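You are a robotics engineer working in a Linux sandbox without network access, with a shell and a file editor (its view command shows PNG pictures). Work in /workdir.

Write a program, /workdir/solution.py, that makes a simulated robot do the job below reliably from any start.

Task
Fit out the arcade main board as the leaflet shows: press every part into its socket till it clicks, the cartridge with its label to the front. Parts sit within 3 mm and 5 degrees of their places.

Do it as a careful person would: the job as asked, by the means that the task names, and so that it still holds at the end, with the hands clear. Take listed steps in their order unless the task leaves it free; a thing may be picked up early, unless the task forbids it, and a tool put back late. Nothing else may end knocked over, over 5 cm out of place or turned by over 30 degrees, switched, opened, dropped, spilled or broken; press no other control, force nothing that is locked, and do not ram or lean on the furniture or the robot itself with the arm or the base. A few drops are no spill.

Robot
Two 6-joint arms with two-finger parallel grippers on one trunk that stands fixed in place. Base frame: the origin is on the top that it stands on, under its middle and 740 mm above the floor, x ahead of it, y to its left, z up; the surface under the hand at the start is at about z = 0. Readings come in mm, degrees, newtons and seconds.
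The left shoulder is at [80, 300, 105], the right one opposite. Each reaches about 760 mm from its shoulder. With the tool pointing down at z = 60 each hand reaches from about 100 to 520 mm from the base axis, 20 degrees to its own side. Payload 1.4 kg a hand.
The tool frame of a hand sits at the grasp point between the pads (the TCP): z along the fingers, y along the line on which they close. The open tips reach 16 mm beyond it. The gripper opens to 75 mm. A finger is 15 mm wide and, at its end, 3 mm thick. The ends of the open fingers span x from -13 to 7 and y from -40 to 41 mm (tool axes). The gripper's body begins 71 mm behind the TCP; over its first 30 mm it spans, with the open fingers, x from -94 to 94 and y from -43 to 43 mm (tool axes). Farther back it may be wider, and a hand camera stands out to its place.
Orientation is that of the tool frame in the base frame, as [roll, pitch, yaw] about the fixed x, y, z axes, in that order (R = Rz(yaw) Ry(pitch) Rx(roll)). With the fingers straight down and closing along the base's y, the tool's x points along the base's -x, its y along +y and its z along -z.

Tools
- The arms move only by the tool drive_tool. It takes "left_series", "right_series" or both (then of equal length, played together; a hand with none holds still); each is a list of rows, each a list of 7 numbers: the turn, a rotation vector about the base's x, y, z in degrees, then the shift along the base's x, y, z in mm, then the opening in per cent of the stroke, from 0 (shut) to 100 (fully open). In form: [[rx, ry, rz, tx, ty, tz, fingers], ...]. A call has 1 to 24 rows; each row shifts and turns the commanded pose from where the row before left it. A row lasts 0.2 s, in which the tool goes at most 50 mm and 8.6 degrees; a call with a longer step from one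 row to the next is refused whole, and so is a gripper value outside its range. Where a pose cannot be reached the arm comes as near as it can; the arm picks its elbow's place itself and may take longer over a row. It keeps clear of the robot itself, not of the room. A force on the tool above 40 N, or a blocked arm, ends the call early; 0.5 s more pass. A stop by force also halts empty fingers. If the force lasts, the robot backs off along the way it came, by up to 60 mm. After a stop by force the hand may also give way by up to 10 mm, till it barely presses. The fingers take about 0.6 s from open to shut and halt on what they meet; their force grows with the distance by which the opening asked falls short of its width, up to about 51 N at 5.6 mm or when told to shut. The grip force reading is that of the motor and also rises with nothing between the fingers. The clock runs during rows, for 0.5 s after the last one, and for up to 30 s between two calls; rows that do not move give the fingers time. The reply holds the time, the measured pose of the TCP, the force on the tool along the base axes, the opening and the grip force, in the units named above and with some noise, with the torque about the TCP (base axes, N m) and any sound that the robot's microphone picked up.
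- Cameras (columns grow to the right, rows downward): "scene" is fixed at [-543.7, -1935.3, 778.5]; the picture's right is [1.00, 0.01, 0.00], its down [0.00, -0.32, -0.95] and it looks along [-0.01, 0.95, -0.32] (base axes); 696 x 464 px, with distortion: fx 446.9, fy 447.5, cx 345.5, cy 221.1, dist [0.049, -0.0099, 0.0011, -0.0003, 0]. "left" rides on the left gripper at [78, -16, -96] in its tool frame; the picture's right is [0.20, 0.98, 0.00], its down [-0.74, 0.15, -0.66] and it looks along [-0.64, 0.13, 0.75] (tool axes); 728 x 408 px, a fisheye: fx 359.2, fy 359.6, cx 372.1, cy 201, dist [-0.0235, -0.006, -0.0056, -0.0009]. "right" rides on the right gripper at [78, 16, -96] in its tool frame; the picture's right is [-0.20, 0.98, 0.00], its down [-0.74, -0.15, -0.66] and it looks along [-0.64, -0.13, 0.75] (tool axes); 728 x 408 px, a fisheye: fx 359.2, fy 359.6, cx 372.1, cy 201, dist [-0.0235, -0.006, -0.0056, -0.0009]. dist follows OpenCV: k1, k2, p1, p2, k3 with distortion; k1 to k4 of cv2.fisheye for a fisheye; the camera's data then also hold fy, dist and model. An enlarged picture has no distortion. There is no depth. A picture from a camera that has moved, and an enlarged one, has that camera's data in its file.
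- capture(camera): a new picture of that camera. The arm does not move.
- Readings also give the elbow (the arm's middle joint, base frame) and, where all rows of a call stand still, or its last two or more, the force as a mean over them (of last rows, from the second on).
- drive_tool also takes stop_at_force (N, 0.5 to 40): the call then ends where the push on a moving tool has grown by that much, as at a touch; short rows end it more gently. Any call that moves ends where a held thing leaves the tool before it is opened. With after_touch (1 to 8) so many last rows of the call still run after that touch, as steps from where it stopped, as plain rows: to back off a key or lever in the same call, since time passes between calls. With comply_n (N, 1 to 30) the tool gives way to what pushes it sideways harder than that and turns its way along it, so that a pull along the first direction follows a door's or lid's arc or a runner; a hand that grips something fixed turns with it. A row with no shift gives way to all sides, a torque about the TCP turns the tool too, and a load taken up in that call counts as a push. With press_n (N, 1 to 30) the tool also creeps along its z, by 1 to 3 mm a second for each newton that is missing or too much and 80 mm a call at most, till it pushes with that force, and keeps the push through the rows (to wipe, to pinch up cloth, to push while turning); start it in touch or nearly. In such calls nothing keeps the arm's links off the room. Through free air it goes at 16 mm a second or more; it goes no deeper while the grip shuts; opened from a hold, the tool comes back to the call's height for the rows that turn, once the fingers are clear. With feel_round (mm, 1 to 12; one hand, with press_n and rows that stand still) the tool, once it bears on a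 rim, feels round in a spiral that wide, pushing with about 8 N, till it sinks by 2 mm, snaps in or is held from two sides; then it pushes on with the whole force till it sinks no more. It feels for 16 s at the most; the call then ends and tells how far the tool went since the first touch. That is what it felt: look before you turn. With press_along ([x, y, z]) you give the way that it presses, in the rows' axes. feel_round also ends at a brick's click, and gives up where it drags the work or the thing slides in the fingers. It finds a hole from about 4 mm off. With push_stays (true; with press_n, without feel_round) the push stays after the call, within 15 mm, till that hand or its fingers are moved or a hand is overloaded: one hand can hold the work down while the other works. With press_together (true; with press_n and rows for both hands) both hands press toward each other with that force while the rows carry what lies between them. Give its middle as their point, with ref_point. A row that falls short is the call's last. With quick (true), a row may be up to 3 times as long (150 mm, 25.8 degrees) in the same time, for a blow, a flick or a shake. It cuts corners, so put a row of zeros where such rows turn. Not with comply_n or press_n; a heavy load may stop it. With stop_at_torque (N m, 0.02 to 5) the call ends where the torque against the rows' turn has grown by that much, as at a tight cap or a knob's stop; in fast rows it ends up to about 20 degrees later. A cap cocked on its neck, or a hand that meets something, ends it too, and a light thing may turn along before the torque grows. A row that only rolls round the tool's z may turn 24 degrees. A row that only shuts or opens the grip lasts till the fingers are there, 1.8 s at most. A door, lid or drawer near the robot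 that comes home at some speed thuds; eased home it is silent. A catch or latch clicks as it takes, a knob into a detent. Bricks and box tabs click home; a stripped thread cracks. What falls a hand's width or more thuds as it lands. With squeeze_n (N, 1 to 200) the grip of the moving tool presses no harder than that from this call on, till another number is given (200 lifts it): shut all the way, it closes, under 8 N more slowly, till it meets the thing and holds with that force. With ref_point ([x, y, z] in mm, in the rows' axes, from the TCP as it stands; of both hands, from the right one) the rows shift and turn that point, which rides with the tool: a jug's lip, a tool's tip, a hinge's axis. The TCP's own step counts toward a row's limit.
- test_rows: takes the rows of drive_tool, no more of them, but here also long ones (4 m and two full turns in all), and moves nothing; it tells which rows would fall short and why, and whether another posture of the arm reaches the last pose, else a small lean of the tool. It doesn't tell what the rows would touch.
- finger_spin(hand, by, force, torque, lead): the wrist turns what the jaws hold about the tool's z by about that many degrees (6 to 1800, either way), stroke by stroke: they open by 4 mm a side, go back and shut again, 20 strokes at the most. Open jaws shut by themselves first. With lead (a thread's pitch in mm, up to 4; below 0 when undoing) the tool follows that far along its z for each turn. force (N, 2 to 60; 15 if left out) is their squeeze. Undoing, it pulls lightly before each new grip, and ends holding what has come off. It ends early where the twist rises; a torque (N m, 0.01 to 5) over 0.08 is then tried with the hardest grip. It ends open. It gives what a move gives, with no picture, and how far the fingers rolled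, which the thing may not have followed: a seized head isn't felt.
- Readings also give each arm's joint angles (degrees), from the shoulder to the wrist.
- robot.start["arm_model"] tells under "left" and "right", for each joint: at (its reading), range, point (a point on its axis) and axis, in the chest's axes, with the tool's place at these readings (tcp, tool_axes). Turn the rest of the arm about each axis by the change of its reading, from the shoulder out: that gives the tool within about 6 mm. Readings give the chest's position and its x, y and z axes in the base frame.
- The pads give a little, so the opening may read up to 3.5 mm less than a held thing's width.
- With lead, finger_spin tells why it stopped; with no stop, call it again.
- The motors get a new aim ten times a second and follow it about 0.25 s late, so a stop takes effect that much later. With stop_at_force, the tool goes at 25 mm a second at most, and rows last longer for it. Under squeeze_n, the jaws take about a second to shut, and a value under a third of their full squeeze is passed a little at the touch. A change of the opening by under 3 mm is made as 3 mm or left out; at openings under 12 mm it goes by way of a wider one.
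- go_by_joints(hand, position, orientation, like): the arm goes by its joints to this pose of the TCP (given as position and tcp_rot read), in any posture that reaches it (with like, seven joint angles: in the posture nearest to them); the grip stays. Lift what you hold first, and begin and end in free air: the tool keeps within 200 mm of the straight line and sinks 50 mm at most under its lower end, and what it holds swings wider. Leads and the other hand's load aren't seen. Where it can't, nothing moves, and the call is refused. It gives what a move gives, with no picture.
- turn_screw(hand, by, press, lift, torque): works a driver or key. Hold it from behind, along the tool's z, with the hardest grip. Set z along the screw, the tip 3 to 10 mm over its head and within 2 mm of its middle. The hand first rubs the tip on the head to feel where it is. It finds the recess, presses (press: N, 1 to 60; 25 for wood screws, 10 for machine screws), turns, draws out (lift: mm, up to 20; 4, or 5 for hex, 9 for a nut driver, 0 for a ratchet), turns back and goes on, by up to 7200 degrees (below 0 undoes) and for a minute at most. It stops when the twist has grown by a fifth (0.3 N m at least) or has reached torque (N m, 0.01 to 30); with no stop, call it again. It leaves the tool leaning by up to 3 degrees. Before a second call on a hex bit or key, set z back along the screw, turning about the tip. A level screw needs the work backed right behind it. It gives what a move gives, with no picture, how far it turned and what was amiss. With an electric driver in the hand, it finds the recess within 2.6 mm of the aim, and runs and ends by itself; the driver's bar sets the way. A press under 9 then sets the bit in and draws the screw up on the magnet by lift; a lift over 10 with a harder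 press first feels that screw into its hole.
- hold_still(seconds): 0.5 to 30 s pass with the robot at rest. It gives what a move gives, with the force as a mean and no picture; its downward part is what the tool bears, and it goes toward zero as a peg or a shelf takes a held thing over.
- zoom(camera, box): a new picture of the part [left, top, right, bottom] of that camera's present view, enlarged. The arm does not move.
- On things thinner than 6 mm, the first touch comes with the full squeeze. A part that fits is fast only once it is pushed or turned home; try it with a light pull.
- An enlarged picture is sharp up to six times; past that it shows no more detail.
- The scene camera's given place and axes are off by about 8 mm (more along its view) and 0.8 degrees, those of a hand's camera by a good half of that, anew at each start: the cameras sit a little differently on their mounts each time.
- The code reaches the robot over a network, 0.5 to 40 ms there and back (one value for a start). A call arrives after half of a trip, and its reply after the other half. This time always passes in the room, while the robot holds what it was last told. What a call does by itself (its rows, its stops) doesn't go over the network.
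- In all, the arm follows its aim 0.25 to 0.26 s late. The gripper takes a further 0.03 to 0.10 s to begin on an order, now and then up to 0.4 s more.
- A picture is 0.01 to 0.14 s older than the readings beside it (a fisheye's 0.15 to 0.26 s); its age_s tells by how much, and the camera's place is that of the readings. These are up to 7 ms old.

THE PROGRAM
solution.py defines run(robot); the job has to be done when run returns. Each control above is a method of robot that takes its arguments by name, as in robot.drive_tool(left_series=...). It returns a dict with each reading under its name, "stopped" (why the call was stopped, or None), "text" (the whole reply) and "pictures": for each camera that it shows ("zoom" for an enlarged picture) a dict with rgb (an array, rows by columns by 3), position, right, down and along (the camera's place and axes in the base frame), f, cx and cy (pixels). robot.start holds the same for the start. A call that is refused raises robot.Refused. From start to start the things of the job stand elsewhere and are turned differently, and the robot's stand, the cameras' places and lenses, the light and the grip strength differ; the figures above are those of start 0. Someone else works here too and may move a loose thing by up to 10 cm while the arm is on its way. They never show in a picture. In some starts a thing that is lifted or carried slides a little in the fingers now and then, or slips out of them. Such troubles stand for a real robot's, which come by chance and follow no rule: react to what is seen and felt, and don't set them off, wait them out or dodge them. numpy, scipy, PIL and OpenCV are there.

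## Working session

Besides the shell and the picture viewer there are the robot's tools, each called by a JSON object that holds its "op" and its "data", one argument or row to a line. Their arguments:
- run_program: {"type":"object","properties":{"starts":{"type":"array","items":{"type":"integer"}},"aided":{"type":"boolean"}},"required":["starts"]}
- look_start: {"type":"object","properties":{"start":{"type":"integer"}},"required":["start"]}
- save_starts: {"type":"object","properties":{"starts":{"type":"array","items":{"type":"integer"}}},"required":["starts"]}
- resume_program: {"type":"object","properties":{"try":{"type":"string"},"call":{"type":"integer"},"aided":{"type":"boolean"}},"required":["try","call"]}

Start 0 reads:
clock: 0.0
left_position: [396.6, 296.7, 116.5]
left_tcp_rot: [-179.8, -0.8, 180.0]
left_contact_force: [0.4, 0.3, -0.1]
left_ft_torque: [0.02, -0.02, -0.01]
left_grip_width: 74.9
left_grip_force: 0.0
left_joint angles: [0.4, 25.1, 0.0, 75.8, 79.8, 89.8, 0.4]
left_elbow: [192.0, 299.1, 343.9]
right_position: [397.2, -297.2, 121.9]
right_tcp_rot: [179.9, -1.3, 179.9]
right_contact_force: [-0.2, -0.6, -0.2]
right_ft_torque: [-0.01, 0.01, 0.0]
right_grip_width: 74.9
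right_grip_force: 0.0
right_joint angles: [0.4, 25.8, 0.0, 73.7, 81.7, 89.9, 0.5]
right_elbow: [195.1, -298.9, 343.0]
chest position: [0.0, 0.1, 105.0]
chest axes: [[1.0, 0.0, 0.0], [0.0, 1.0, 0.0], [0.0, 0.0, 1.0]]
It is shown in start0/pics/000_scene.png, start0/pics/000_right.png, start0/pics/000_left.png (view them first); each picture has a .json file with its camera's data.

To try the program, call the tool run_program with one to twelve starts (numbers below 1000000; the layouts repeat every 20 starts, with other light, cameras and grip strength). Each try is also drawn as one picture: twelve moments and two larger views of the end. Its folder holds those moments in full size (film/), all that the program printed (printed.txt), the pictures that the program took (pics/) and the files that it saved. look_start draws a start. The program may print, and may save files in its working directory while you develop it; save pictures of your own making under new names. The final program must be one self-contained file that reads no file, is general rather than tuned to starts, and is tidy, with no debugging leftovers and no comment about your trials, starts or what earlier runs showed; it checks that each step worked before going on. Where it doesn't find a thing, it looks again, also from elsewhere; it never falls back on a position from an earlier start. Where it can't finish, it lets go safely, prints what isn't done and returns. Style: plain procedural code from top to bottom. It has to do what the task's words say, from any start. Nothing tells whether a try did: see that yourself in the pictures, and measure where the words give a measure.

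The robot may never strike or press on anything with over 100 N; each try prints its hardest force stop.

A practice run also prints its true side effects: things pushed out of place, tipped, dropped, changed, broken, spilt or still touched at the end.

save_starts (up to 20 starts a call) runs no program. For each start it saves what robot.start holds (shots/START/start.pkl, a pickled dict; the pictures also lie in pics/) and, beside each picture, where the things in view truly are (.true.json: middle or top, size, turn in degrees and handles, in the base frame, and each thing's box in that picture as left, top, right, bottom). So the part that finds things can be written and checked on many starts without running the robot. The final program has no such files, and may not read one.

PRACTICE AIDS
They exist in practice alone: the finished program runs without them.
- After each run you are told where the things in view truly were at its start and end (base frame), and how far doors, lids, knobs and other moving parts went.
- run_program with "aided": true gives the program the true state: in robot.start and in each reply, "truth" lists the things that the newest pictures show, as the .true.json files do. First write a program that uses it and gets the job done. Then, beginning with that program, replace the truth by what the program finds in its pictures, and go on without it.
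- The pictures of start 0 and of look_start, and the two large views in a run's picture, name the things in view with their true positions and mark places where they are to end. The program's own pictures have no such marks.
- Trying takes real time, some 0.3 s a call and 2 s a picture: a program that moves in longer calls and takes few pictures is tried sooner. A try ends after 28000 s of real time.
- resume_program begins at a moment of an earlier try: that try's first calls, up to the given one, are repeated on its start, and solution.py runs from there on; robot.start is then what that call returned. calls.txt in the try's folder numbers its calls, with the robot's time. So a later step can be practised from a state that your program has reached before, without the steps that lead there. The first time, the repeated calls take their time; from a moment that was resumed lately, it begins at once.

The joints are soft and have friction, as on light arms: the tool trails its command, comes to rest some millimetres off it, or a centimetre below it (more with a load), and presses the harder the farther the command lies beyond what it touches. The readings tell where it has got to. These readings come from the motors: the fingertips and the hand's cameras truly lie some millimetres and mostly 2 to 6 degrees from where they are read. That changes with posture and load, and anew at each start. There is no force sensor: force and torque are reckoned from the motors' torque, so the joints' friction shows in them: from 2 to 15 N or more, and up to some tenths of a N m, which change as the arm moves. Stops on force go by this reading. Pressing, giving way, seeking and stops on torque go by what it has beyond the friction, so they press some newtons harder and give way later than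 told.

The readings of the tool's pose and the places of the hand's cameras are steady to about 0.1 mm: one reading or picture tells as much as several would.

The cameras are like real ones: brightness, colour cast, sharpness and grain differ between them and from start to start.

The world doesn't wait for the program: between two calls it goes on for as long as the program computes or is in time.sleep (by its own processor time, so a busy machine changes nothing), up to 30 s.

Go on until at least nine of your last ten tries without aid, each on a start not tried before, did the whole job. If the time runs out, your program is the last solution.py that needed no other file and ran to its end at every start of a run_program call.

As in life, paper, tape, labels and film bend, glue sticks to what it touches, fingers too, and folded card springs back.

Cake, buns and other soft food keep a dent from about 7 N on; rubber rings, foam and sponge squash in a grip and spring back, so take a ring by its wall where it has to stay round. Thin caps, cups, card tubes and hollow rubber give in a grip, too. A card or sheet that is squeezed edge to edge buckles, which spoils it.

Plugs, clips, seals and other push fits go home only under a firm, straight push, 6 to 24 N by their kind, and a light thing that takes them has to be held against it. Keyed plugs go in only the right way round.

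```bash
cd /workdir; ls -laR . | head -50; cat start0/pics/*.json; nproc; free -g; python3 -c "import cv2, scipy, numpy; print(cv2.__version__, scipy.__version__, numpy.__version__)"
```

```text
.:
total 16
drwxr-xr-x  4 agent agent 4096 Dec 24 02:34 .
drwxr-xr-x 22 root  root  4096 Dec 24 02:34 ..
drwxr-xr-x  2 agent agent 4096 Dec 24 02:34 pics
drwxr-xr-x  3 agent agent 4096 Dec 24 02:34 start0

./pics:
total 8
drwxr-xr-x 2 agent agent 4096 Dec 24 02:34 .
drwxr-xr-x 4 agent agent 4096 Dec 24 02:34 ..

./start0:
total 12
drwxr-xr-x 3 agent agent 4096 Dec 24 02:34 .
drwxr-xr-x 4 agent agent 4096 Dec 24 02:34 ..
drwxr-xr-x 2 agent agent 4096 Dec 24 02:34 pics

./start0/pics:
total 1228
drwxr-xr-x 2 agent agent   4096 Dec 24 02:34 .
drwxr-xr-x 3 agent agent   4096 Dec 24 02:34 ..
-rw-r--r-- 1 agent agent    272 Jan  1  1970 000_left.json
-rw-r--r-- 1 agent agent 338102 Jan  1  1970 000_left.png
-rw-r--r-- 1 agent agent    276 Jan  1  1970 000_right.json
-rw-r--r-- 1 agent agent 442141 Jan  1  1970 000_right.png
-rw-r--r-- 1 agent agent    273 Jan  1  1970 000_scene.json
-rw-r--r-- 1 agent agent 453300 Jan  1  1970 000_scene.png
{"position": [319.2, 280.5, 213.7], "right": [-0.201, 0.9796, -0.0016], "down": [0.7476, 0.1544, 0.646], "along": [0.6331, 0.1286, -0.7633], "f": 359.2, "cx": 372.1, "cy": 201.0, "fy": 359.6, "dist": [-0.0235, -0.006, -0.0056, -0.0009], "model": "fisheye", "age_s": 0.219}{"position": [320.9, -281.6, 221.2], "right": [0.2062, 0.9785, -0.0035], "down": [0.7519, -0.1562, 0.6405], "along": [0.6263, -0.1347, -0.7679], "f": 359.2, "cx": 372.1, "cy": 201.0, "fy": 359.6, "dist": [-0.0235, -0.006, -0.0056, -0.0009], "model": "fisheye", "age_s": 0.183}{"position": [-543.7, -1935.3, 778.5], "right": [0.9999, 0.0147, 0.0], "down": [0.0046, -0.3153, -0.949], "along":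 [-0.014, 0.9489, -0.3154], "f": 446.9, "cx": 345.5, "cy": 221.1, "fy": 447.5, "dist": [0.049, -0.0099, 0.0011, -0.0003, 0], "model": "radial", "age_s": 0.018}2
               total        used        free      shared  buff/cache   available
Mem:               3           0           3           0           0           3
Swap:              0           0           0
4.12.0 1.16.1 2.3.5
```

View /workdir/start0/pics/000_scene.png

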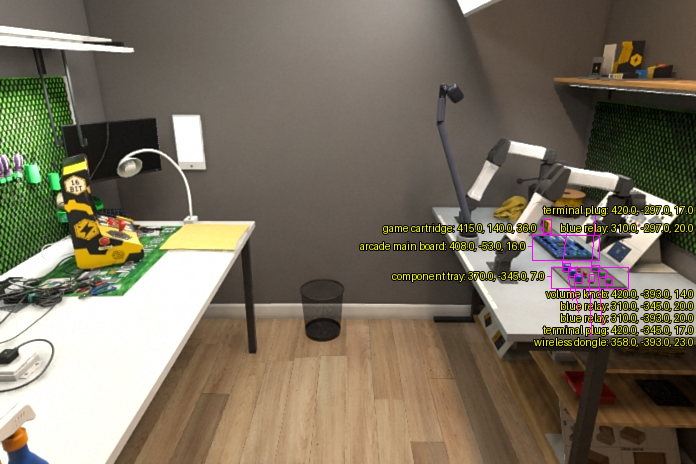

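View /workdir/start0/pics/000_right.png

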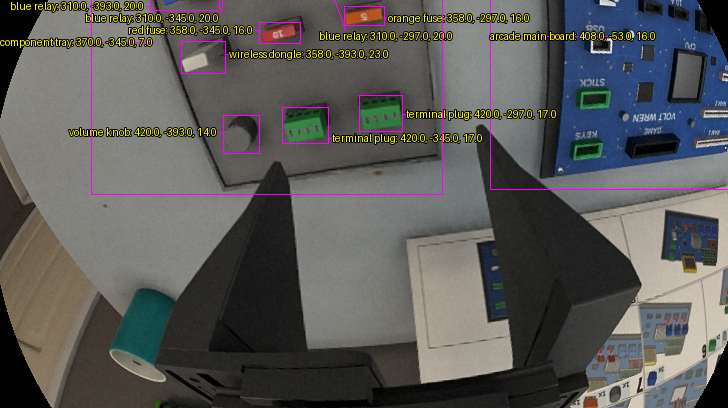

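View /workdir/start0/pics/000_left.png

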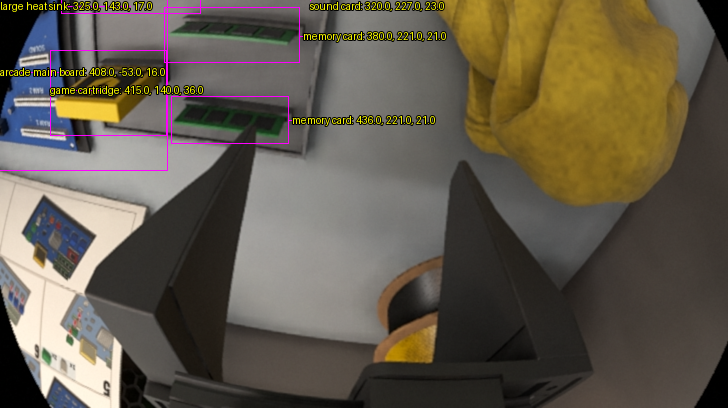

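{"op": "save_starts", "data": {
  "starts": [0,1,2,3,4,5,6,7,8,9,10,11,12,13,14,15,16,17,18,19]
}}

```text
shots/0: start.pkl, pics/000_scene.true.json, pics/000_right.true.json, pics/000_left.true.json
shots/1: start.pkl, pics/000_scene.true.json, pics/000_right.true.json, pics/000_left.true.json
shots/2: start.pkl, pics/000_scene.true.json, pics/000_right.true.json, pics/000_left.true.json
shots/3: start.pkl, pics/000_scene.true.json, pics/000_right.true.json, pics/000_left.true.json
shots/4: start.pkl, pics/000_scene.true.json, pics/000_right.true.json, pics/000_left.true.json
shots/5: start.pkl, pics/000_scene.true.json, pics/000_right.true.json, pics/000_left.true.json
shots/6: start.pkl, pics/000_scene.true.json, pics/000_right.true.json, pics/000_left.true.json
shots/7: start.pkl, pics/000_scene.true.json, pics/000_right.true.json, pics/000_left.true.json
shots/8: start.pkl, pics/000_scene.true.json, pics/000_right.true.json, pics/000_left.true.json
shots/9: start.pkl, pics/000_scene.true.json, pics/000_right.true.json, pics/000_left.true.json
shots/10: start.pkl, pics/000_scene.true.json, pics/000_right.true.json, pics/000_left.true.json
shots/11: start.pkl, pics/000_scene.true.json, pics/000_right.true.json, pics/000_left.true.json
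shots/12: start.pkl, pics/000_scene.true.json, pics/000_right.true.json, pics/000_left.true.json
shots/13: start.pkl, pics/000_scene.true.json, pics/000_right.true.json, pics/000_left.true.json
shots/14: start.pkl, pics/000_scene.true.json, pics/000_right.true.json, pics/000_left.true.json
shots/15: start.pkl, pics/000_scene.true.json, pics/000_right.true.json, pics/000_left.true.json
shots/16: start.pkl, pics/000_scene.true.json, pics/000_right.true.json, pics/000_left.true.json
shots/17: start.pkl, pics/000_scene.true.json, pics/000_right.true.json, pics/000_left.true.json
shots/18: start.pkl, pics/000_scene.true.json, pics/000_right.true.json, pics/000_left.true.json
shots/19: start.pkl, pics/000_scene.true.json, pics/000_right.true.json, pics/000_left.true.json
```

{"op": "look_start", "data": {
  "start": 1
}}

```text
clock: 0.0
left_position: [398.2, 296.4, 116.3]
left_tcp_rot: [-179.8, -0.6, 180.0]
left_contact_force: [0.0, 0.2, 0.1]
left_ft_torque: [0.04, -0.01, -0.03]
left_grip_width: 75.0
left_grip_force: 0.1
left_joint angles: [0.4, 25.3, 0.0, 75.7, 79.6, 89.8, 0.4]
left_elbow: [193.1, 298.9, 344.0]
right_position: [396.9, -296.5, 121.7]
right_tcp_rot: [179.8, -1.4, 180.0]
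right_contact_force: [0.1, -0.3, -0.1]
right_ft_torque: [0.02, -0.02, -0.03]
right_grip_width: 75.0
right_grip_force: 0.0
right_joint angles: [0.4, 25.8, 0.0, 73.8, 81.8, 89.8, 0.4]
right_elbow: [195.2, -298.9, 343.1]
chest position: [-0.1, 0.0, 104.9]
chest axes: [[1.0, 0.0, 0.0], [0.0, 1.0, 0.0], [0.0, 0.0, 1.0]]
pictures: runs/002_start1/pics/000_scene.png, runs/002_start1/pics/000_right.png, runs/002_start1/pics/000_left.png
```

```bash
cd /workdir; ls shots/0 shots/0/pics; for c in scene left right; do echo $c; cat shots/0/pics/000_$c.true.json; echo; done; python3 -c "
import pickle
d=pickle.load(open('shots/0/start.pkl','rb'))
for k,v in d.items():
    if k=='pictures':
        for c,p in v.items(): print(c,{a:(b if a!='rgb' else b.shape) for a,b in p.items()})
    else: print(k,repr(v))
"
```

```text
shots/0:
pics
start.pkl

shots/0/pics:
000_left.json
000_left.png
000_left.true.json
000_right.json
000_right.png
000_right.true.json
000_scene.json
000_scene.png
000_scene.true.json
scene
{"time_s": 0.0, "things": [{"name": "arcade main board", "centre": [408.0, -53.0, 16.0], "size": [256.0, 176.0, 32.0], "yaw": -89.0, "tilt": 0, "foot_top_z": [0.0, 33.0], "box": [532, 235, 599, 260]}, {"name": "volume knob", "centre": [420.0, -393.0, 14.0], "size": [20.0, 20.0, 18.0], "yaw": -90.0, "tilt": 0, "foot_top_z": [5.0, 23.0], "box": [605, 277, 612, 284]}, {"name": "large heat sink", "centre": [325.0, 143.0, 17.0], "size": [40.0, 40.0, 24.0], "yaw": -90.0, "tilt": 0, "foot_top_z": [5.0, 29.0]}, {"name": "memory card", "centre": [436.0, 221.0, 21.0], "size": [68.0, 4.0, 31.0], "yaw": -90.0, "tilt": 0, "foot_top_z": [5.0, 36.0]}, {"name": "memory card", "centre": [380.0, 221.0, 21.0], "size": [68.0, 4.0, 31.0], "yaw": -90.0, "tilt": 0, "foot_top_z": [5.0, 36.0]}, {"name":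 "sound card", "centre": [320.0, 227.0, 23.0], "size": [42.0, 4.0, 36.0], "yaw": -90.0, "tilt": 0, "foot_top_z": [5.0, 41.0]}, {"name": "blue relay", "centre": [310.0, -297.0, 20.0], "size": [22.0, 18.0, 29.0], "yaw": -90.0, "tilt": 0, "foot_top_z": [5.0, 34.0], "box": [562, 263, 570, 271]}, {"name": "blue relay", "centre": [310.0, -345.0, 20.0], "size": [22.0, 18.0, 29.0], "yaw": -90.0, "tilt": 0, "foot_top_z": [5.0, 34.0], "box": [568, 268, 576, 276]}, {"name": "blue relay", "centre": [310.0, -393.0, 20.0], "size": [22.0, 18.0, 29.0], "yaw": -90.0, "tilt": 0, "foot_top_z": [5.0, 34.0], "box": [574, 274, 582, 282]}, {"name": "red fuse", "centre": [358.0, -345.0, 16.0], "size": [20.0, 6.0, 21.0], "yaw": -90.0, "tilt": 0, "foot_top_z": [5.0, 26.0]}, {"name": "orange fuse", "centre": [358.0, -297.0, 16.0], "size": [20.0, 6.0, 21.0], "yaw": -90.0, "tilt": 0, "foot_top_z": [5.0, 26.0]}, {"name": "terminal plug", "centre": [420.0, -297.0, 17.0], "size": [24.0, 14.0, 23.0], "yaw": -90.0, "tilt": 0, "foot_top_z": [5.0, 28.0], "box": [591, 265, 599, 271]}, {"name": "terminal plug", "centre": [420.0, -345.0, 17.0], "size": [24.0, 14.0, 23.0], "yaw": -90.0, "tilt": 0, "foot_top_z": [5.0, 28.0], "box": [598, 270, 606, 277]}, {"name": "wireless dongle", "centre": [358.0, -393.0, 23.0], "size": [17.0, 8.0, 35.0], "yaw": -90.0, "tilt": 0, "foot_top_z": [5.0, 40.0], "box": [589, 274, 594, 281]}, {"name": "game cartridge", "centre": [415.0, 140.0, 36.0], "size": [56.0, 12.0, 62.0], "yaw": -90.0, "tilt": 0, "foot_top_z": [5.0, 67.0], "box": [543, 219, 551, 233]}, {"name": "component tray", "centre": [370.0, -345.0, 7.0], "size": [170.0, 196.0, 14.0], "yaw": -90.0, "tilt": 0, "foot_top_z": [0.0, 14.0], "box": [551, 267, 628, 288]}]}
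left
{"time_s": 0.0, "things": [{"name": "arcade main board", "centre": [408.0, -53.0, 16.0], "size": [256.0, 176.0, 32.0], "yaw": -89.0, "tilt": 0, "foot_top_z": [0.0, 33.0], "box": [-12, -106, 167, 170]}, {"name": "volume knob", "centre": [420.0, -393.0, 14.0], "size": [20.0, 20.0, 18.0], "yaw": -90.0, "tilt": 0, "foot_top_z": [5.0, 23.0]}, {"name": "large heat sink", "centre": [325.0, 143.0, 17.0], "size": [40.0, 40.0, 24.0], "yaw": -90.0, "tilt": 0, "foot_top_z": [5.0, 29.0], "box": [61, -120, 200, 13]}, {"name": "memory card", "centre": [436.0, 221.0, 21.0], "size": [68.0, 4.0, 31.0], "yaw": -90.0, "tilt": 0, "foot_top_z": [5.0, 36.0], "box": [171, 96, 288, 143]}, {"name": "memory card", "centre": [380.0, 221.0, 21.0], "size": [68.0, 4.0, 31.0], "yaw": -90.0, "tilt": 0, "foot_top_z": [5.0, 36.0], "box": [164, 7, 299, 62]}, {"name": "sound card", "centre": [320.0, 227.0, 23.0], "size": [42.0, 4.0, 36.0], "yaw": -90.0, "tilt": 0, "foot_top_z": [5.0, 41.0], "box": [198, -93, 306, -51]}, {"name": "blue relay", "centre": [310.0, -297.0, 20.0], "size": [22.0, 18.0, 29.0], "yaw": -90.0, "tilt": 0, "foot_top_z": [5.0, 34.0]}, {"name": "blue relay", "centre": [310.0, -345.0, 20.0], "size": [22.0, 18.0, 29.0], "yaw": -90.0, "tilt": 0, "foot_top_z": [5.0, 34.0]}, {"name": "blue relay", "centre": [310.0, -393.0, 20.0], "size": [22.0, 18.0, 29.0], "yaw": -90.0, "tilt": 0, "foot_top_z": [5.0, 34.0]}, {"name": "red fuse", "centre": [358.0, -345.0, 16.0], "size": [20.0, 6.0, 21.0], "yaw": -90.0, "tilt": 0, "foot_top_z": [5.0, 26.0]}, {"name": "orange fuse", "centre": [358.0, -297.0, 16.0], "size": [20.0, 6.0, 21.0], "yaw": -90.0, "tilt": 0, "foot_top_z": [5.0, 26.0]}, {"name": "terminal plug", "centre": [420.0, -297.0, 17.0], "size": [24.0, 14.0, 23.0], "yaw": -90.0, "tilt": 0, "foot_top_z":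 [5.0, 28.0]}, {"name": "terminal plug", "centre": [420.0, -345.0, 17.0], "size": [24.0, 14.0, 23.0], "yaw": -90.0, "tilt": 0, "foot_top_z": [5.0, 28.0]}, {"name": "wireless dongle", "centre": [358.0, -393.0, 23.0], "size": [17.0, 8.0, 35.0], "yaw": -90.0, "tilt": 0, "foot_top_z": [5.0, 40.0]}, {"name": "game cartridge", "centre": [415.0, 140.0, 36.0], "size": [56.0, 12.0, 62.0], "yaw": -90.0, "tilt": 0, "foot_top_z": [5.0, 67.0], "box": [50, 50, 166, 135]}, {"name": "component tray", "centre": [370.0, -345.0, 7.0], "size": [170.0, 196.0, 14.0], "yaw": -90.0, "tilt": 0, "foot_top_z": [0.0, 14.0]}]}
right
{"time_s": 0.0, "things": [{"name": "arcade main board", "centre": [408.0, -53.0, 16.0], "size": [256.0, 176.0, 32.0], "yaw": -89.0, "tilt": 0, "foot_top_z": [0.0, 33.0], "box": [490, -111, 757, 189]}, {"name": "volume knob", "centre": [420.0, -393.0, 14.0], "size": [20.0, 20.0, 18.0], "yaw": -90.0, "tilt": 0, "foot_top_z": [5.0, 23.0], "box": [223, 115, 259, 153]}, {"name": "large heat sink", "centre": [325.0, 143.0, 17.0], "size": [40.0, 40.0, 24.0], "yaw": -90.0, "tilt": 0, "foot_top_z": [5.0, 29.0]}, {"name": "memory card", "centre": [436.0, 221.0, 21.0], "size": [68.0, 4.0, 31.0], "yaw": -90.0, "tilt": 0, "foot_top_z": [5.0, 36.0]}, {"name": "memory card", "centre": [380.0, 221.0, 21.0], "size": [68.0, 4.0, 31.0], "yaw": -90.0, "tilt": 0, "foot_top_z": [5.0, 36.0]}, {"name": "sound card", "centre": [320.0, 227.0, 23.0], "size": [42.0, 4.0, 36.0], "yaw": -90.0, "tilt": 0, "foot_top_z": [5.0, 41.0]}, {"name": "blue relay", "centre": [310.0, -297.0, 20.0], "size": [22.0, 18.0, 29.0], "yaw": -90.0, "tilt": 0, "foot_top_z": [5.0, 34.0], "box": [319, -86, 372, -46]}, {"name": "blue relay", "centre": [310.0, -345.0, 20.0], "size": [22.0, 18.0, 29.0], "yaw": -90.0, "tilt":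 0, "foot_top_z": [5.0, 34.0], "box": [225, -68, 291, -21]}, {"name": "blue relay", "centre": [310.0, -393.0, 20.0], "size": [22.0, 18.0, 29.0], "yaw": -90.0, "tilt": 0, "foot_top_z": [5.0, 34.0], "box": [150, -43, 219, 10]}, {"name": "red fuse", "centre": [358.0, -345.0, 16.0], "size": [20.0, 6.0, 21.0], "yaw": -90.0, "tilt": 0, "foot_top_z": [5.0, 26.0], "box": [259, 22, 300, 43]}, {"name": "orange fuse", "centre": [358.0, -297.0, 16.0], "size": [20.0, 6.0, 21.0], "yaw": -90.0, "tilt": 0, "foot_top_z": [5.0, 26.0], "box": [344, 6, 384, 25]}, {"name": "terminal plug", "centre": [420.0, -297.0, 17.0], "size": [24.0, 14.0, 23.0], "yaw": -90.0, "tilt": 0, "foot_top_z": [5.0, 28.0], "box": [359, 95, 402, 131]}, {"name": "terminal plug", "centre": [420.0, -345.0, 17.0], "size": [24.0, 14.0, 23.0], "yaw": -90.0, "tilt": 0, "foot_top_z": [5.0, 28.0], "box": [282, 107, 328, 143]}, {"name": "wireless dongle", "centre": [358.0, -393.0, 23.0], "size": [17.0, 8.0, 35.0], "yaw": -90.0, "tilt": 0, "foot_top_z": [5.0, 40.0], "box": [181, 41, 225, 73]}, {"name": "game cartridge", "centre": [415.0, 140.0, 36.0], "size": [56.0, 12.0, 62.0], "yaw": -90.0, "tilt": 0, "foot_top_z": [5.0, 67.0]}, {"name": "component tray", "centre": [370.0, -345.0, 7.0], "size": [170.0, 196.0, 14.0], "yaw": -90.0, "tilt": 0, "foot_top_z": [0.0, 14.0], "box": [91, -127, 442, 194]}]}
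stopped None
text 'clock: 0.0\nleft_position: [396.6, 296.7, 116.5]\nleft_tcp_rot: [-179.8, -0.8, 180.0]\nleft_contact_force: [0.4, 0.3, -0.1]\nleft_ft_torque: [0.02, -0.02, -0.01]\nleft_grip_width: 74.9\nleft_grip_force: 0.0\nleft_joint angles: [0.4, 25.1, 0.0, 75.8, 79.8, 89.8, 0.4]\nleft_elbow: [192.0, 299.1, 343.9]\nright_position: [397.2, -297.2, 121.9]\nright_tcp_rot: [179.9, -1.3, 179.9]\nright_contact_force: [-0.2, -0.6, -0.2]\nright_ft_torque: [-0.01, 0.01, 0.0]\nright_grip_width: 74.9\nright_grip_force: 0.0\nright_joint angles: [0.4, 25.8, 0.0, 73.7, 81.7, 89.9, 0.5]\nright_elbow: [195.1, -298.9, 343.0]\nchest position: [0.0, 0.1, 105.0]\nchest axes: [[1.0, 0.0, 0.0], [0.0, 1.0, 0.0], [0.0, 0.0, 1.0]]'
clock 0.0
left_position [396.6, 296.7, 116.5]
left_tcp_rot [-179.8, -0.8, 180.0]
left_contact_force [0.4, 0.3, -0.1]
left_ft_torque [0.02, -0.02, -0.01]
left_grip_width 74.9
left_grip_force 0.0
left_joint angles [0.4, 25.1, 0.0, 75.8, 79.8, 89.8, 0.4]
left_elbow [192.0, 299.1, 343.9]
right_position [397.2, -297.2, 121.9]
right_tcp_rot [179.9, -1.3, 179.9]
right_contact_force [-0.2, -0.6, -0.2]
right_ft_torque [-0.01, 0.01, 0.0]
right_grip_width 74.9
right_grip_force 0.0
right_joint angles [0.4, 25.8, 0.0, 73.7, 81.7, 89.9, 0.5]
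right_elbow [195.1, -298.9, 343.0]
chest position [0.0, 0.1, 105.0]
chest axes [[1.0, 0.0, 0.0], [0.0, 1.0, 0.0], [0.0, 0.0, 1.0]]
scene {'position': array([ -543.7, -1935.3,   778.5]), 'right': array([0.9999, 0.0147, 0.    ]), 'down': array([ 0.0046, -0.3153, -0.949 ]), 'along': array([-0.014 ,  0.9489, -0.3154]), 'f': 446.9, 'cx': 345.5, 'cy': 221.1, 'fy': 447.5, 'dist': array([ 0.049 , -0.0099,  0.0011, -0.0003,  0.    ]), 'model': 'radial', 'age_s': 0.018, 'rgb': (464, 696, 3)}
right {'position': array([ 320.9, -281.6,  221.2]), 'right': array([ 0.2062,  0.9785, -0.0035]), 'down': array([ 0.7519, -0.1562,  0.6405]), 'along': array([ 0.6263, -0.1347, -0.7679]), 'f': 359.2, 'cx': 372.1, 'cy': 201.0, 'fy': 359.6, 'dist': array([-0.0235, -0.006 , -0.0056, -0.0009]), 'model': 'fisheye', 'age_s': 0.183, 'rgb': (408, 728, 3)}
left {'position': array([319.2, 280.5, 213.7]), 'right': array([-0.201 ,  0.9796, -0.0016]), 'down': array([0.7476, 0.1544, 0.646 ]), 'along': array([ 0.6331,  0.1286, -0.7633]), 'f': 359.2, 'cx': 372.1, 'cy': 201.0, 'fy': 359.6, 'dist': array([-0.0235, -0.006 , -0.0056, -0.0009]), 'model': 'fisheye', 'age_s': 0.219, 'rgb': (408, 728, 3)}
arm_model {'left': {'at': [0.4, 25.13, 0.0, 75.83, 79.85, 89.79, 0.39], 'range': [[-148.0, 173.0], [-88.0, 118.0], [0.0, 0.0], [2.0, 175.0], [-88.0, 88.0], [2.0, 178.0], [-118.0, 118.0]], 'point': [[60.0, 300.0, -40.9], [80.0, 299.8, 0.0], [80.0, 299.8, 0.0], [192.1, 299.1, 239.1], [444.0, 297.3, 251.4], [482.5, 297.1, 176.9], [442.5, 297.2, 142.1]], 'axis': [[0.0, 0.0, -1.0], [0.0069, 1.0, 0.0], [0.0, 0.0, 0.0], [0.0069, 1.0, 0.0], [0.0069, 1.0, 0.0], [0.9999, -0.0069, -0.014], [0.014, 0.0036, 0.9999]], 'slides': [False, False, False, False, False, False, False], 'tcp': [396.7, 296.8, 11.7], 'tool_axes': [[-0.9999, 0.0002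, 0.014], [0.0001, 1.0, -0.0036], [-0.014, -0.0036, -0.9999]]}, 'right': {'at': [0.37, 25.81, 0.0, 73.74, 81.71, 89.89, 0.47], 'range': [[-148.0, 173.0], [-88.0, 118.0], [0.0, 0.0], [2.0, 175.0], [-88.0, 88.0], [2.0, 178.0], [-118.0, 118.0]], 'point': [[60.0, -300.0, -40.9], [80.0, -299.8, 0.0], [80.0, -299.8, 0.0], [194.9, -299.1, 237.7], [446.5, -297.5, 256.2], [484.4, -297.3, 181.4], [444.1, -297.5, 146.9]], 'axis': [[0.0, 0.0, 1.0], [-0.0064, 1.0, 0.0], [0.0, 0.0, 0.0], [-0.0064, 1.0, 0.0], [-0.0064, 1.0, 0.0], [-0.9997, -0.0064, 0.022], [-0.022, 0.0019, -0.9998]], 'slides': [False, False, False, False, False, False, False], 'tcp': [397.2, -297.2, 16.9], 'tool_axes': [[-0.9998, 0.0018, 0.022], [0.0018, 1.0, 0.0018], [-0.022, 0.0019, -0.9998]]}}
```

View /workdir/runs/002_start1/pics/000_right.png

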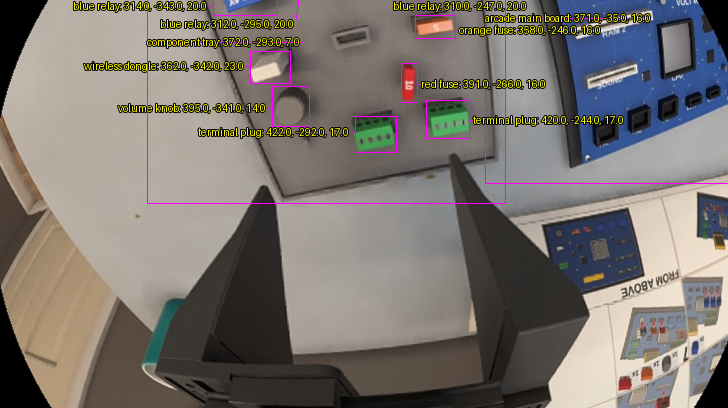

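View /workdir/runs/002_start1/pics/000_left.png

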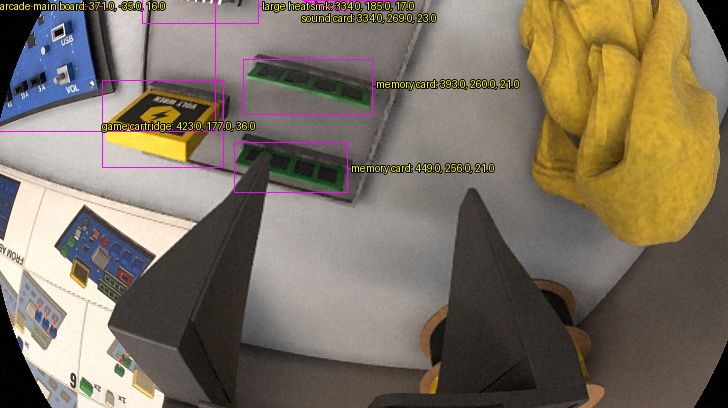

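```bash
cd /workdir; python3 -c "
import json
for s in range(20):
    t=json.load(open(f'shots/{s}/pics/000_scene.true.json'))['things']
    seen={ (x['name'],tuple(x['centre'])) for x in t}
    for c in ('left','right'):
        for x in json.load(open(f'shots/{s}/pics/000_{c}.true.json'))['things']:
            if (x['name'],tuple(x['centre'])) not in seen: t.append(x); seen.add((x['name'],tuple(x['centre'])))
    print('---',s)
    for x in t: print('  %-18s'%x['name'],[int(v) for v in x['centre']],[int(v) for v in x['size']],int(x['yaw']),x['tilt'],[int(v) for v in x['foot_top_z']], {k:v for k,v in x.items() if k not in ('name','centre','size','yaw','tilt','foot_top_z','box')} or '')
" | head -130
```

```text
--- 0
  arcade main board  [408, -53, 16] [256, 176, 32] -89 0 [0, 33] 
  volume knob        [420, -393, 14] [20, 20, 18] -90 0 [5, 23] 
  large heat sink    [325, 143, 17] [40, 40, 24] -90 0 [5, 29] 
  memory card        [436, 221, 21] [68, 4, 31] -90 0 [5, 36] 
  memory card        [380, 221, 21] [68, 4, 31] -90 0 [5, 36] 
  sound card         [320, 227, 23] [42, 4, 36] -90 0 [5, 41] 
  blue relay         [310, -297, 20] [22, 18, 29] -90 0 [5, 34] 
  blue relay         [310, -345, 20] [22, 18, 29] -90 0 [5, 34] 
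  blue relay         [310, -393, 20] [22, 18, 29] -90 0 [5, 34] 
  red fuse           [358, -345, 16] [20, 6, 21] -90 0 [5, 26] 
  orange fuse        [358, -297, 16] [20, 6, 21] -90 0 [5, 26] 
  terminal plug      [420, -297, 17] [24, 14, 23] -90 0 [5, 28] 
  terminal plug      [420, -345, 17] [24, 14, 23] -90 0 [5, 28] 
  wireless dongle    [358, -393, 23] [17, 8, 35] -90 0 [5, 40] 
  game cartridge     [415, 140, 36] [56, 12, 62] -90 0 [5, 67] 
  component tray     [370, -345, 7] [170, 196, 14] -90 0 [0, 14] 
--- 1
  arcade main board  [371, -35, 16] [256, 176, 32] 104 0 [0, 33] 
  volume knob        [395, -341, 14] [20, 20, 18] -112 0 [5, 23] 
  large heat sink    [334, 185, 17] [40, 40, 24] -93 0 [5, 29] 
  memory card        [449, 256, 21] [68, 4, 31] -93 0 [5, 36] 
  memory card        [393, 260, 21] [68, 4, 31] -93 0 [5, 36] 
  sound card         [334, 269, 23] [42, 4, 36] -93 0 [5, 41] 
  blue relay         [310, -247, 20] [22, 18, 29] -88 0 [5, 34] 
  blue relay         [312, -295, 20] [22, 18, 29] -88 0 [5, 34] 
  blue relay         [314, -343, 20] [22, 18, 29] -88 0 [5, 34] 
  red fuse           [391, -266, 16] [20, 6, 21] -12 0 [5, 26] 
  orange fuse        [358, -246, 16] [20, 6, 21] -88 0 [5, 26] 
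  terminal plug      [420, -244, 17] [24, 14, 23] -88 0 [5, 28] 
  terminal plug      [422, -292, 17] [24, 14, 23] -88 0 [5, 28] 
  wireless dongle    [362, -342, 23] [17, 8, 35] -88 0 [5, 40] 
  game cartridge     [423, 177, 36] [56, 12, 62] -93 0 [5, 67] 
  component tray     [372, -293, 7] [170, 196, 14] -88 0 [0, 14] 
--- 2
  arcade main board  [253, 24, 16] [256, 176, 32] -72 0 [0, 33] 
  volume knob        [320, -293, 14] [20, 20, 18] -90 0 [5, 23] 
  large heat sink    [223, 239, 17] [40, 40, 24] -89 0 [5, 29] 
  memory card        [333, 319, 21] [68, 4, 31] -89 0 [5, 36] 
  memory card        [277, 318, 21] [68, 4, 31] -89 0 [5, 36] 
  sound card         [217, 323, 23] [42, 4, 36] -89 0 [5, 41] 
  blue relay         [236, -250, 20] [22, 18, 29] -63 0 [5, 34] 
  blue relay         [210, -293, 20] [22, 18, 29] -90 0 [5, 34] 
  red fuse           [275, -262, 16] [20, 6, 21] 137 0 [5, 26] 
  orange fuse        [258, -197, 16] [20, 6, 21] -90 0 [5, 26] 
  terminal plug      [291, -191, 17] [24, 14, 23] 28 0 [5, 28] 
  terminal plug      [320, -245, 17] [24, 14, 23] -90 0 [5, 28] 
  wireless dongle    [258, -293, 23] [17, 8, 35] -90 0 [5, 40] 
  game cartridge     [313, 237, 36] [56, 12, 62] -89 0 [5, 67] 
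  card tray          [268, 282, 7] [170, 196, 14] -89 0 [0, 14] 
  component tray     [270, -245, 7] [170, 196, 14] -90 0 [0, 14] 
--- 3
  arcade main board  [227, -15, 16] [256, 176, 32] -168 0 [0, 33] 
  volume knob        [320, -293, 14] [20, 20, 18] -90 0 [5, 23] 
  large heat sink    [224, 237, 17] [40, 40, 24] -95 0 [5, 29] 
  memory card        [341, 306, 21] [68, 4, 31] -95 0 [5, 36] 
  memory card        [285, 310, 21] [68, 4, 31] -95 0 [5, 36] 
  sound card         [226, 321, 23] [42, 4, 36] -95 0 [5, 41] 
  blue relay         [210, -245, 20] [22, 18, 29] -90 0 [5, 34] 
  blue relay         [210, -293, 20] [22, 18, 29] -90 0 [5, 34] 
  red fuse           [292, -201, 16] [20, 6, 21] -86 0 [5, 26] 
  orange fuse        [258, -197, 16] [20, 6, 21] -90 0 [5, 26] 
  terminal plug      [320, -197, 17] [24, 14, 23] -90 0 [5, 28] 
  terminal plug      [320, -245, 17] [24, 14, 23] -90 0 [5, 28] 
  wireless dongle    [258, -293, 23] [17, 8, 35] -90 0 [5, 40] 
  game cartridge     [313, 227, 36] [56, 12, 62] -95 0 [5, 67] 
  card tray          [272, 275, 7] [170, 196, 14] -95 0 [0, 14] 
  component tray     [270, -245, 7] [170, 196, 14] -90 0 [0, 14] 
--- 4
  arcade main board  [300, -153, 16] [256, 176, 32] -178 0 [0, 33] 
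  volume knob        [356, -452, 14] [20, 20, 18] 45 0 [5, 23] 
  large heat sink    [311, 83, 17] [40, 40, 24] 165 0 [5, 29] 
  memory card        [387, 166, 21] [68, 4, 31] -97 0 [5, 36] 
  memory card        [331, 173, 21] [68, 4, 31] -97 0 [5, 36] 
  sound card         [273, 186, 23] [42, 4, 36] -97 2 [5, 41] 
  blue relay         [280, -351, 20] [22, 18, 29] 37 0 [5, 34] 
  blue relay         [260, -395, 20] [22, 18, 29] -90 0 [5, 34] 
  blue relay         [260, -443, 20] [22, 18, 29] -90 0 [5, 34] 
  red fuse           [345, -398, 16] [20, 6, 21] -98 0 [5, 26] 
  orange fuse        [321, -351, 16] [20, 6, 21] -123 0 [5, 26] 
  terminal plug      [370, -347, 17] [24, 14, 23] -90 0 [5, 28] 
  terminal plug      [370, -395, 17] [24, 14, 23] -90 0 [5, 28] 
  wireless dongle    [308, -443, 23] [17, 8, 35] -90 0 [5, 40] 
  game cartridge     [356, 88, 36] [56, 12, 62] -97 0 [5, 67] Traceback (most recent call last):
  File "<string>", line 10, in <module>
    for x in t: print('  %-18s'%x['name'],[int(v) for v in x['centre']],[int(v) for v in x['size']],int(x['yaw']),x['tilt'],[int(v) for v in x['foot_top_z']], {k:v for k,v in x.items() if k not in ('name','centre','size','yaw','tilt','foot_top_z','box')} or '')
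                                                                                         ~^^^^^^^^
KeyError: 'size'
```

```bash
cd /workdir; mkdir -p v; python3 -c "
import cv2,numpy as np
ims=[]
for s in range(20):
    a=cv2.imread(f'shots/{s}/pics/000_right.png');b=cv2.imread(f'shots/{s}/pics/000_left.png')
    im=np.hstack([a,b])[:,:,:]
    cv2.putText(im,str(s),(10,30),0,1,(0,0,255),2)
    ims.append(im)
for k in range(5):
    cv2.imwrite(f'v/starts{k}.png',np.vstack(ims[4*k:4*k+4]))
"
```

```text
(no output)
```

```bash
cd /workdir; python3 -c "
import json
for s in range(20):
    t=json.load(open(f'shots/{s}/pics/000_scene.true.json'))['things']
    print('---',s, len(t), 'relays',sum('relay' in x['name'] for x in t))
    for x in t:
        if 'size' not in x: print(x); continue
        if 'board' in x['name'] or 'tray' in x['name'] or x['tilt'] or 'cartr' in x['name']: print('  %-18s'%x['name'],[int(v) for v in x['centre']],[int(v) for v in x['size']],int(x['yaw']),x['tilt'],[int(v) for v in x['foot_top_z']])
    print('   ',[(x['name'].split()[-1][:4] if 'sound' not in x['name'] else 'snd',int(x['yaw'])) for x in t if 'yaw' in x][1:])
"; python3 -c "
import json,collections
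c=collections.Counter()
for s in range(20):
    for x in json.load(open(f'/workdir/shots/{s}/pics/000_scene.true.json'))['things']: c[x['name'],tuple(x.get('size',[]))]+=1
for k in sorted(c): print(k,c[k])"
```

```text
--- 0 16 relays 3
  arcade main board  [408, -53, 16] [256, 176, 32] -89 0 [0, 33]
  game cartridge     [415, 140, 36] [56, 12, 62] -90 0 [5, 67]
  component tray     [370, -345, 7] [170, 196, 14] -90 0 [0, 14]
    [('knob', -90), ('sink', -90), ('card', -90), ('card', -90), ('snd', -90), ('rela', -90), ('rela', -90), ('rela', -90), ('fuse', -90), ('fuse', -90), ('plug', -90), ('plug', -90), ('dong', -90), ('cart', -90), ('tray', -90)]
--- 1 16 relays 3
  arcade main board  [371, -35, 16] [256, 176, 32] 104 0 [0, 33]
  game cartridge     [423, 177, 36] [56, 12, 62] -93 0 [5, 67]
  component tray     [372, -293, 7] [170, 196, 14] -88 0 [0, 14]
    [('knob', -112), ('sink', -93), ('card', -93), ('card', -93), ('snd', -93), ('rela', -88), ('rela', -88), ('rela', -88), ('fuse', -12), ('fuse', -88), ('plug', -88), ('plug', -88), ('dong', -88), ('cart', -93), ('tray', -88)]
--- 2 16 relays 2
  arcade main board  [253, 24, 16] [256, 176, 32] -72 0 [0, 33]
  game cartridge     [313, 237, 36] [56, 12, 62] -89 0 [5, 67]
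  card tray          [268, 282, 7] [170, 196, 14] -89 0 [0, 14]
  component tray     [270, -245, 7] [170, 196, 14] -90 0 [0, 14]
    [('knob', -90), ('sink', -89), ('card', -89), ('card', -89), ('snd', -89), ('rela', -63), ('rela', -90), ('fuse', 137), ('fuse', -90), ('plug', 28), ('plug', -90), ('dong', -90), ('cart', -89), ('tray', -89), ('tray', -90)]
--- 3 16 relays 2
  arcade main board  [227, -15, 16] [256, 176, 32] -168 0 [0, 33]
  game cartridge     [313, 227, 36] [56, 12, 62] -95 0 [5, 67]
  card tray          [272, 275, 7] [170, 196, 14] -95 0 [0, 14]
  component tray     [270, -245, 7] [170, 196, 14] -90 0 [0, 14]
    [('knob', -90), ('sink', -95), ('card', -95), ('card', -95), ('snd', -95), ('rela', -90), ('rela', -90), ('fuse', -86), ('fuse', -90), ('plug', -90), ('plug', -90), ('dong', -90), ('cart', -95), ('tray', -95), ('tray', -90)]
--- 4 16 relays 3
  arcade main board  [300, -153, 16] [256, 176, 32] -178 0 [0, 33]
  sound card         [273, 186, 23] [42, 4, 36] -97 2 [5, 41]
  game cartridge     [356, 88, 36] [56, 12, 62] -97 0 [5, 67]
{'name': 'yellow t-shirt', 'centre': [299.0, 367.0, 32.0], 'corners': [[182.0, 320.0, 8.0], [255.0, 268.0, 2.0], [399.0, 438.0, 4.0], [350.0, 468.0, 4.0]], 'top_z': 111.0, 'own_corners': [[295.0, 446.0, 1.0], [303.0, 374.0, 1.0], [201.0, 318.0, 1.0], [376.0, 422.0, 1.0]], 'lies_open': 0.2, 'neck': [277.0, 283.0, 5.0], 'box': [452, 143, 485, 175]}
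    [('knob', 45), ('sink', 165), ('card', -97), ('card', -97), ('snd', -97), ('rela', 37), ('rela', -90), ('rela', -90), ('fuse', -98), ('fuse', -123), ('plug', -90), ('plug', -90), ('dong', -90), ('cart', -97)]
--- 5 16 relays 3
  arcade main board  [321, 38, 16] [256, 176, 32] -89 0 [0, 33]
  game cartridge     [364, 299, 36] [56, 12, 62] -90 0 [5, 67]
  card tray          [319, 344, 7] [170, 196, 14] -90 0 [0, 14]
    [('knob', -90), ('sink', -90), ('card', -90), ('card', -90), ('snd', -90), ('rela', -90), ('rela', -90), ('rela', -90), ('fuse', -90), ('fuse', -2), ('plug', -68), ('plug', -90), ('dong', -90), ('cart', -90), ('tray', -90)]
--- 6 16 relays 3
  arcade main board  [376, -30, 16] [256, 176, 32] 83 0 [0, 33]
  game cartridge     [414, 197, 36] [56, 12, 62] -88 0 [5, 67]
  component tray     [370, -295, 7] [170, 196, 14] -90 0 [0, 14]
    [('knob', -90), ('sink', -88), ('card', -88), ('card', -88), ('snd', -88), ('rela', -90), ('rela', -90), ('rela', -90), ('fuse', -54), ('fuse', -80), ('plug', -169), ('plug', -90), ('dong', -90), ('cart', -88), ('tray', -90)]
--- 7 16 relays 3
  arcade main board  [317, 34, 16] [256, 176, 32] -3 0 [0, 33]
  game cartridge     [365, 242, 36] [56, 12, 62] -88 0 [5, 67]
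  card tray          [318, 285, 7] [170, 196, 14] -88 0 [0, 14]
    [('knob', -90), ('sink', -88), ('card', -88), ('card', -88), ('snd', -88), ('rela', -90), ('rela', -90), ('rela', -90), ('fuse', -90), ('fuse', -90), ('plug', -90), ('plug', -90), ('dong', -90), ('cart', -88), ('tray', -88)]
--- 8 16 relays 3
  arcade main board  [329, 20, 16] [256, 176, 32] 78 0 [0, 33]
  red fuse           [349, -206, 16] [20, 6, 21] 126 10 [5, 26]
  game cartridge     [408, 240, 36] [56, 12, 62] -91 0 [5, 67]
  card tray          [364, 286, 7] [170, 196, 14] -91 0 [0, 14]
    [('knob', -90), ('sink', -91), ('card', -91), ('card', -91), ('snd', -91), ('rela', -90), ('rela', -90), ('rela', -90), ('fuse', 126), ('fuse', -5), ('plug', -90), ('plug', -95), ('dong', -90), ('cart', -91), ('tray', -91)]
--- 9 16 relays 3
  arcade main board  [372, 23, 16] [256, 176, 32] 106 0 [0, 33]
  game cartridge     [426, 258, 36] [56, 12, 62] -84 0 [5, 67]
  card tray          [377, 299, 7] [170, 196, 14] -84 0 [0, 14]
    [('knob', -89), ('sink', -84), ('card', -84), ('card', -84), ('snd', -84), ('rela', -89), ('rela', -89), ('rela', -89), ('fuse', 27), ('fuse', -89), ('plug', -89), ('plug', -77), ('dong', -89), ('cart', -84), ('tray', -84)]
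--- 10 16 relays 2
  arcade main board  [255, -25, 16] [256, 176, 32] -76 0 [0, 33]
  orange fuse        [280, -244, 8] [20, 6, 21] 135 87 [4, 12]
  game cartridge     [315, 190, 36] [56, 12, 62] -90 0 [5, 67]
  component tray     [270, -295, 7] [170, 196, 14] -90 0 [0, 14]
  card tray          [270, 235, 7] [170, 196, 14] -90 0 [0, 14]
    [('knob', -90), ('sink', -90), ('card', -90), ('card', -90), ('snd', -90), ('rela', -90), ('rela', -90), ('fuse', 37), ('fuse', 135), ('plug', -107), ('plug', -90), ('dong', -90), ('cart', -90), ('tray', -90), ('tray', -90)]
--- 11 16 relays 3
  arcade main board  [362, -1, 16] [256, 176, 32] -86 0 [0, 33]
  game cartridge     [377, 190, 36] [56, 12, 62] -93 0 [5, 67]
  card tray          [334, 238, 7] [170, 196, 14] -93 0 [0, 14]
    [('knob', 40), ('sink', -93), ('card', -93), ('card', -93), ('snd', -93), ('rela', 52), ('rela', -90), ('rela', -90), ('fuse', -90), ('fuse', -67), ('plug', -90), ('plug', 59), ('dong', -90), ('cart', -93), ('tray', -93)]
--- 12 16 relays 2
  arcade main board  [240, 17, 16] [256, 176, 32] -94 0 [0, 33]
  game cartridge     [315, 240, 36] [56, 12, 62] -90 0 [5, 67]
  card tray          [270, 285, 7] [170, 196, 14] -90 0 [0, 14]
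  component tray     [270, -245, 7] [170, 196, 14] -90 0 [0, 14]
    [('knob', -90), ('sink', -90), ('card', -90), ('card', -90), ('snd', -90), ('rela', -98), ('rela', -90), ('fuse', 80), ('fuse', -90), ('plug', -90), ('plug', -90), ('dong', -90), ('cart', -90), ('tray', -90), ('tray', -90)]
--- 13 16 relays 3
  arcade main board  [401, -41, 16] [256, 176, 32] -102 0 [0, 33]
  game cartridge     [402, 181, 36] [56, 12, 62] -110 0 [5, 67]
  component tray     [370, -295, 7] [170, 196, 14] -90 0 [0, 14]
    [('knob', -90), ('sink', -110), ('card', -110), ('card', -110), ('snd', -110), ('rela', -90), ('rela', -90), ('rela', -90), ('fuse', -172), ('fuse', -90), ('plug', -10), ('plug', -110), ('dong', -90), ('cart', -110), ('tray', -90)]
--- 14 16 relays 3
  arcade main board  [352, -16, 16] [256, 176, 32] -78 0 [0, 33]
  game cartridge     [415, 190, 36] [56, 12, 62] -90 0 [5, 67]
  component tray     [370, -295, 7] [170, 196, 14] -90 0 [0, 14]
    [('knob', -90), ('sink', -90), ('card', -90), ('card', -90), ('snd', -90), ('rela', -90), ('rela', -90), ('rela', -90), ('fuse', 103), ('fuse', -90), ('plug', -17), ('plug', 1), ('dong', -90), ('cart', -90), ('tray', -90)]
--- 15 16 relays 3
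  arcade main board  [329, 14, 16] [256, 176, 32] 172 0 [0, 33]
  game cartridge     [425, 233, 36] [56, 12, 62] -87 0 [5, 67]
  card tray          [378, 276, 7] [170, 196, 14] -87 0 [0, 14]
    [('knob', -90), ('sink', -87), ('card', -87), ('card', -87), ('snd', -87), ('rela', -90), ('rela', -90), ('rela', -90), ('fuse', -74), ('fuse', -161), ('plug', -90), ('plug', -90), ('dong', -90), ('cart', -87), ('tray', -87)]
--- 16 16 relays 3
  arcade main board  [389, -42, 16] [256, 176, 32] 105 0 [0, 33]
  game cartridge     [420, 175, 36] [56, 12, 62] -89 0 [5, 67]
  component tray     [370, -295, 7] [170, 196, 14] -90 0 [0, 14]
    [('knob', 169), ('sink', -89), ('card', -89), ('card', -89), ('snd', -89), ('rela', -90), ('rela', -90), ('rela', -90), ('fuse', -110), ('fuse', -106), ('plug', -90), ('plug', 91), ('dong', -90), ('cart', -89), ('tray', -90)]
--- 17 16 relays 3
  arcade main board  [312, -39, 16] [256, 176, 32] -84 0 [0, 33]
  game cartridge     [367, 195, 36] [56, 12, 62] -94 0 [5, 67]
  card tray          [326, 243, 7] [170, 196, 14] -94 0 [0, 14]
    [('knob', -90), ('sink', -94), ('card', -94), ('card', -94), ('snd', -94), ('rela', -90), ('rela', -90), ('rela', -90), ('fuse', -90), ('fuse', -90), ('plug', -90), ('plug', -180), ('dong', -90), ('cart', -94), ('tray', -94)]
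--- 18 16 relays 3
  arcade main board  [378, -51, 16] [256, 176, 32] -99 0 [0, 33]
  game cartridge     [411, 188, 36] [56, 12, 62] -97 0 [5, 67]
  component tray     [370, -295, 7] [170, 196, 14] -90 0 [0, 14]
    [('knob', -99), ('sink', -97), ('card', -97), ('card', -97), ('snd', -97), ('rela', -90), ('rela', -90), ('rela', -90), ('fuse', -90), ('fuse', -90), ('plug', -90), ('plug', -90), ('dong', -90), ('cart', -97), ('tray', -90)]
--- 19 16 relays 3
  arcade main board  [333, -34, 16] [256, 176, 32] 21 0 [0, 33]
  game cartridge     [424, 185, 36] [56, 12, 62] -90 0 [5, 67]
  component tray     [370, -295, 7] [170, 196, 14] -90 0 [0, 14]
    [('knob', -90), ('sink', -90), ('card', -90), ('card', -90), ('snd', -90), ('rela', -90), ('rela', -90), ('rela', -90), ('fuse', 145), ('fuse', -90), ('plug', -178), ('plug', 67), ('dong', -90), ('cart', -90), ('tray', -90)]
('arcade main board', (256.0, 176.0, 32.0)) 20
('blue relay', (22.0, 18.0, 29.0)) 56
('card tray', (170.0, 196.0, 14.0)) 11
('component tray', (170.0, 196.0, 14.0)) 12
('game cartridge', (56.0, 12.0, 62.0)) 20
('large heat sink', (40.0, 40.0, 24.0)) 20
('memory card', (68.0, 4.0, 31.0)) 40
('orange fuse', (20.0, 6.0, 21.0)) 20
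('red fuse', (20.0, 6.0, 21.0)) 20
('sound card', (42.0, 4.0, 36.0)) 20
('terminal plug', (24.0, 14.0, 23.0)) 40
('volume knob', (20.0, 20.0, 18.0)) 20
('wireless dongle', (17.0, 8.0, 35.0)) 20
('yellow t-shirt', ()) 1
```

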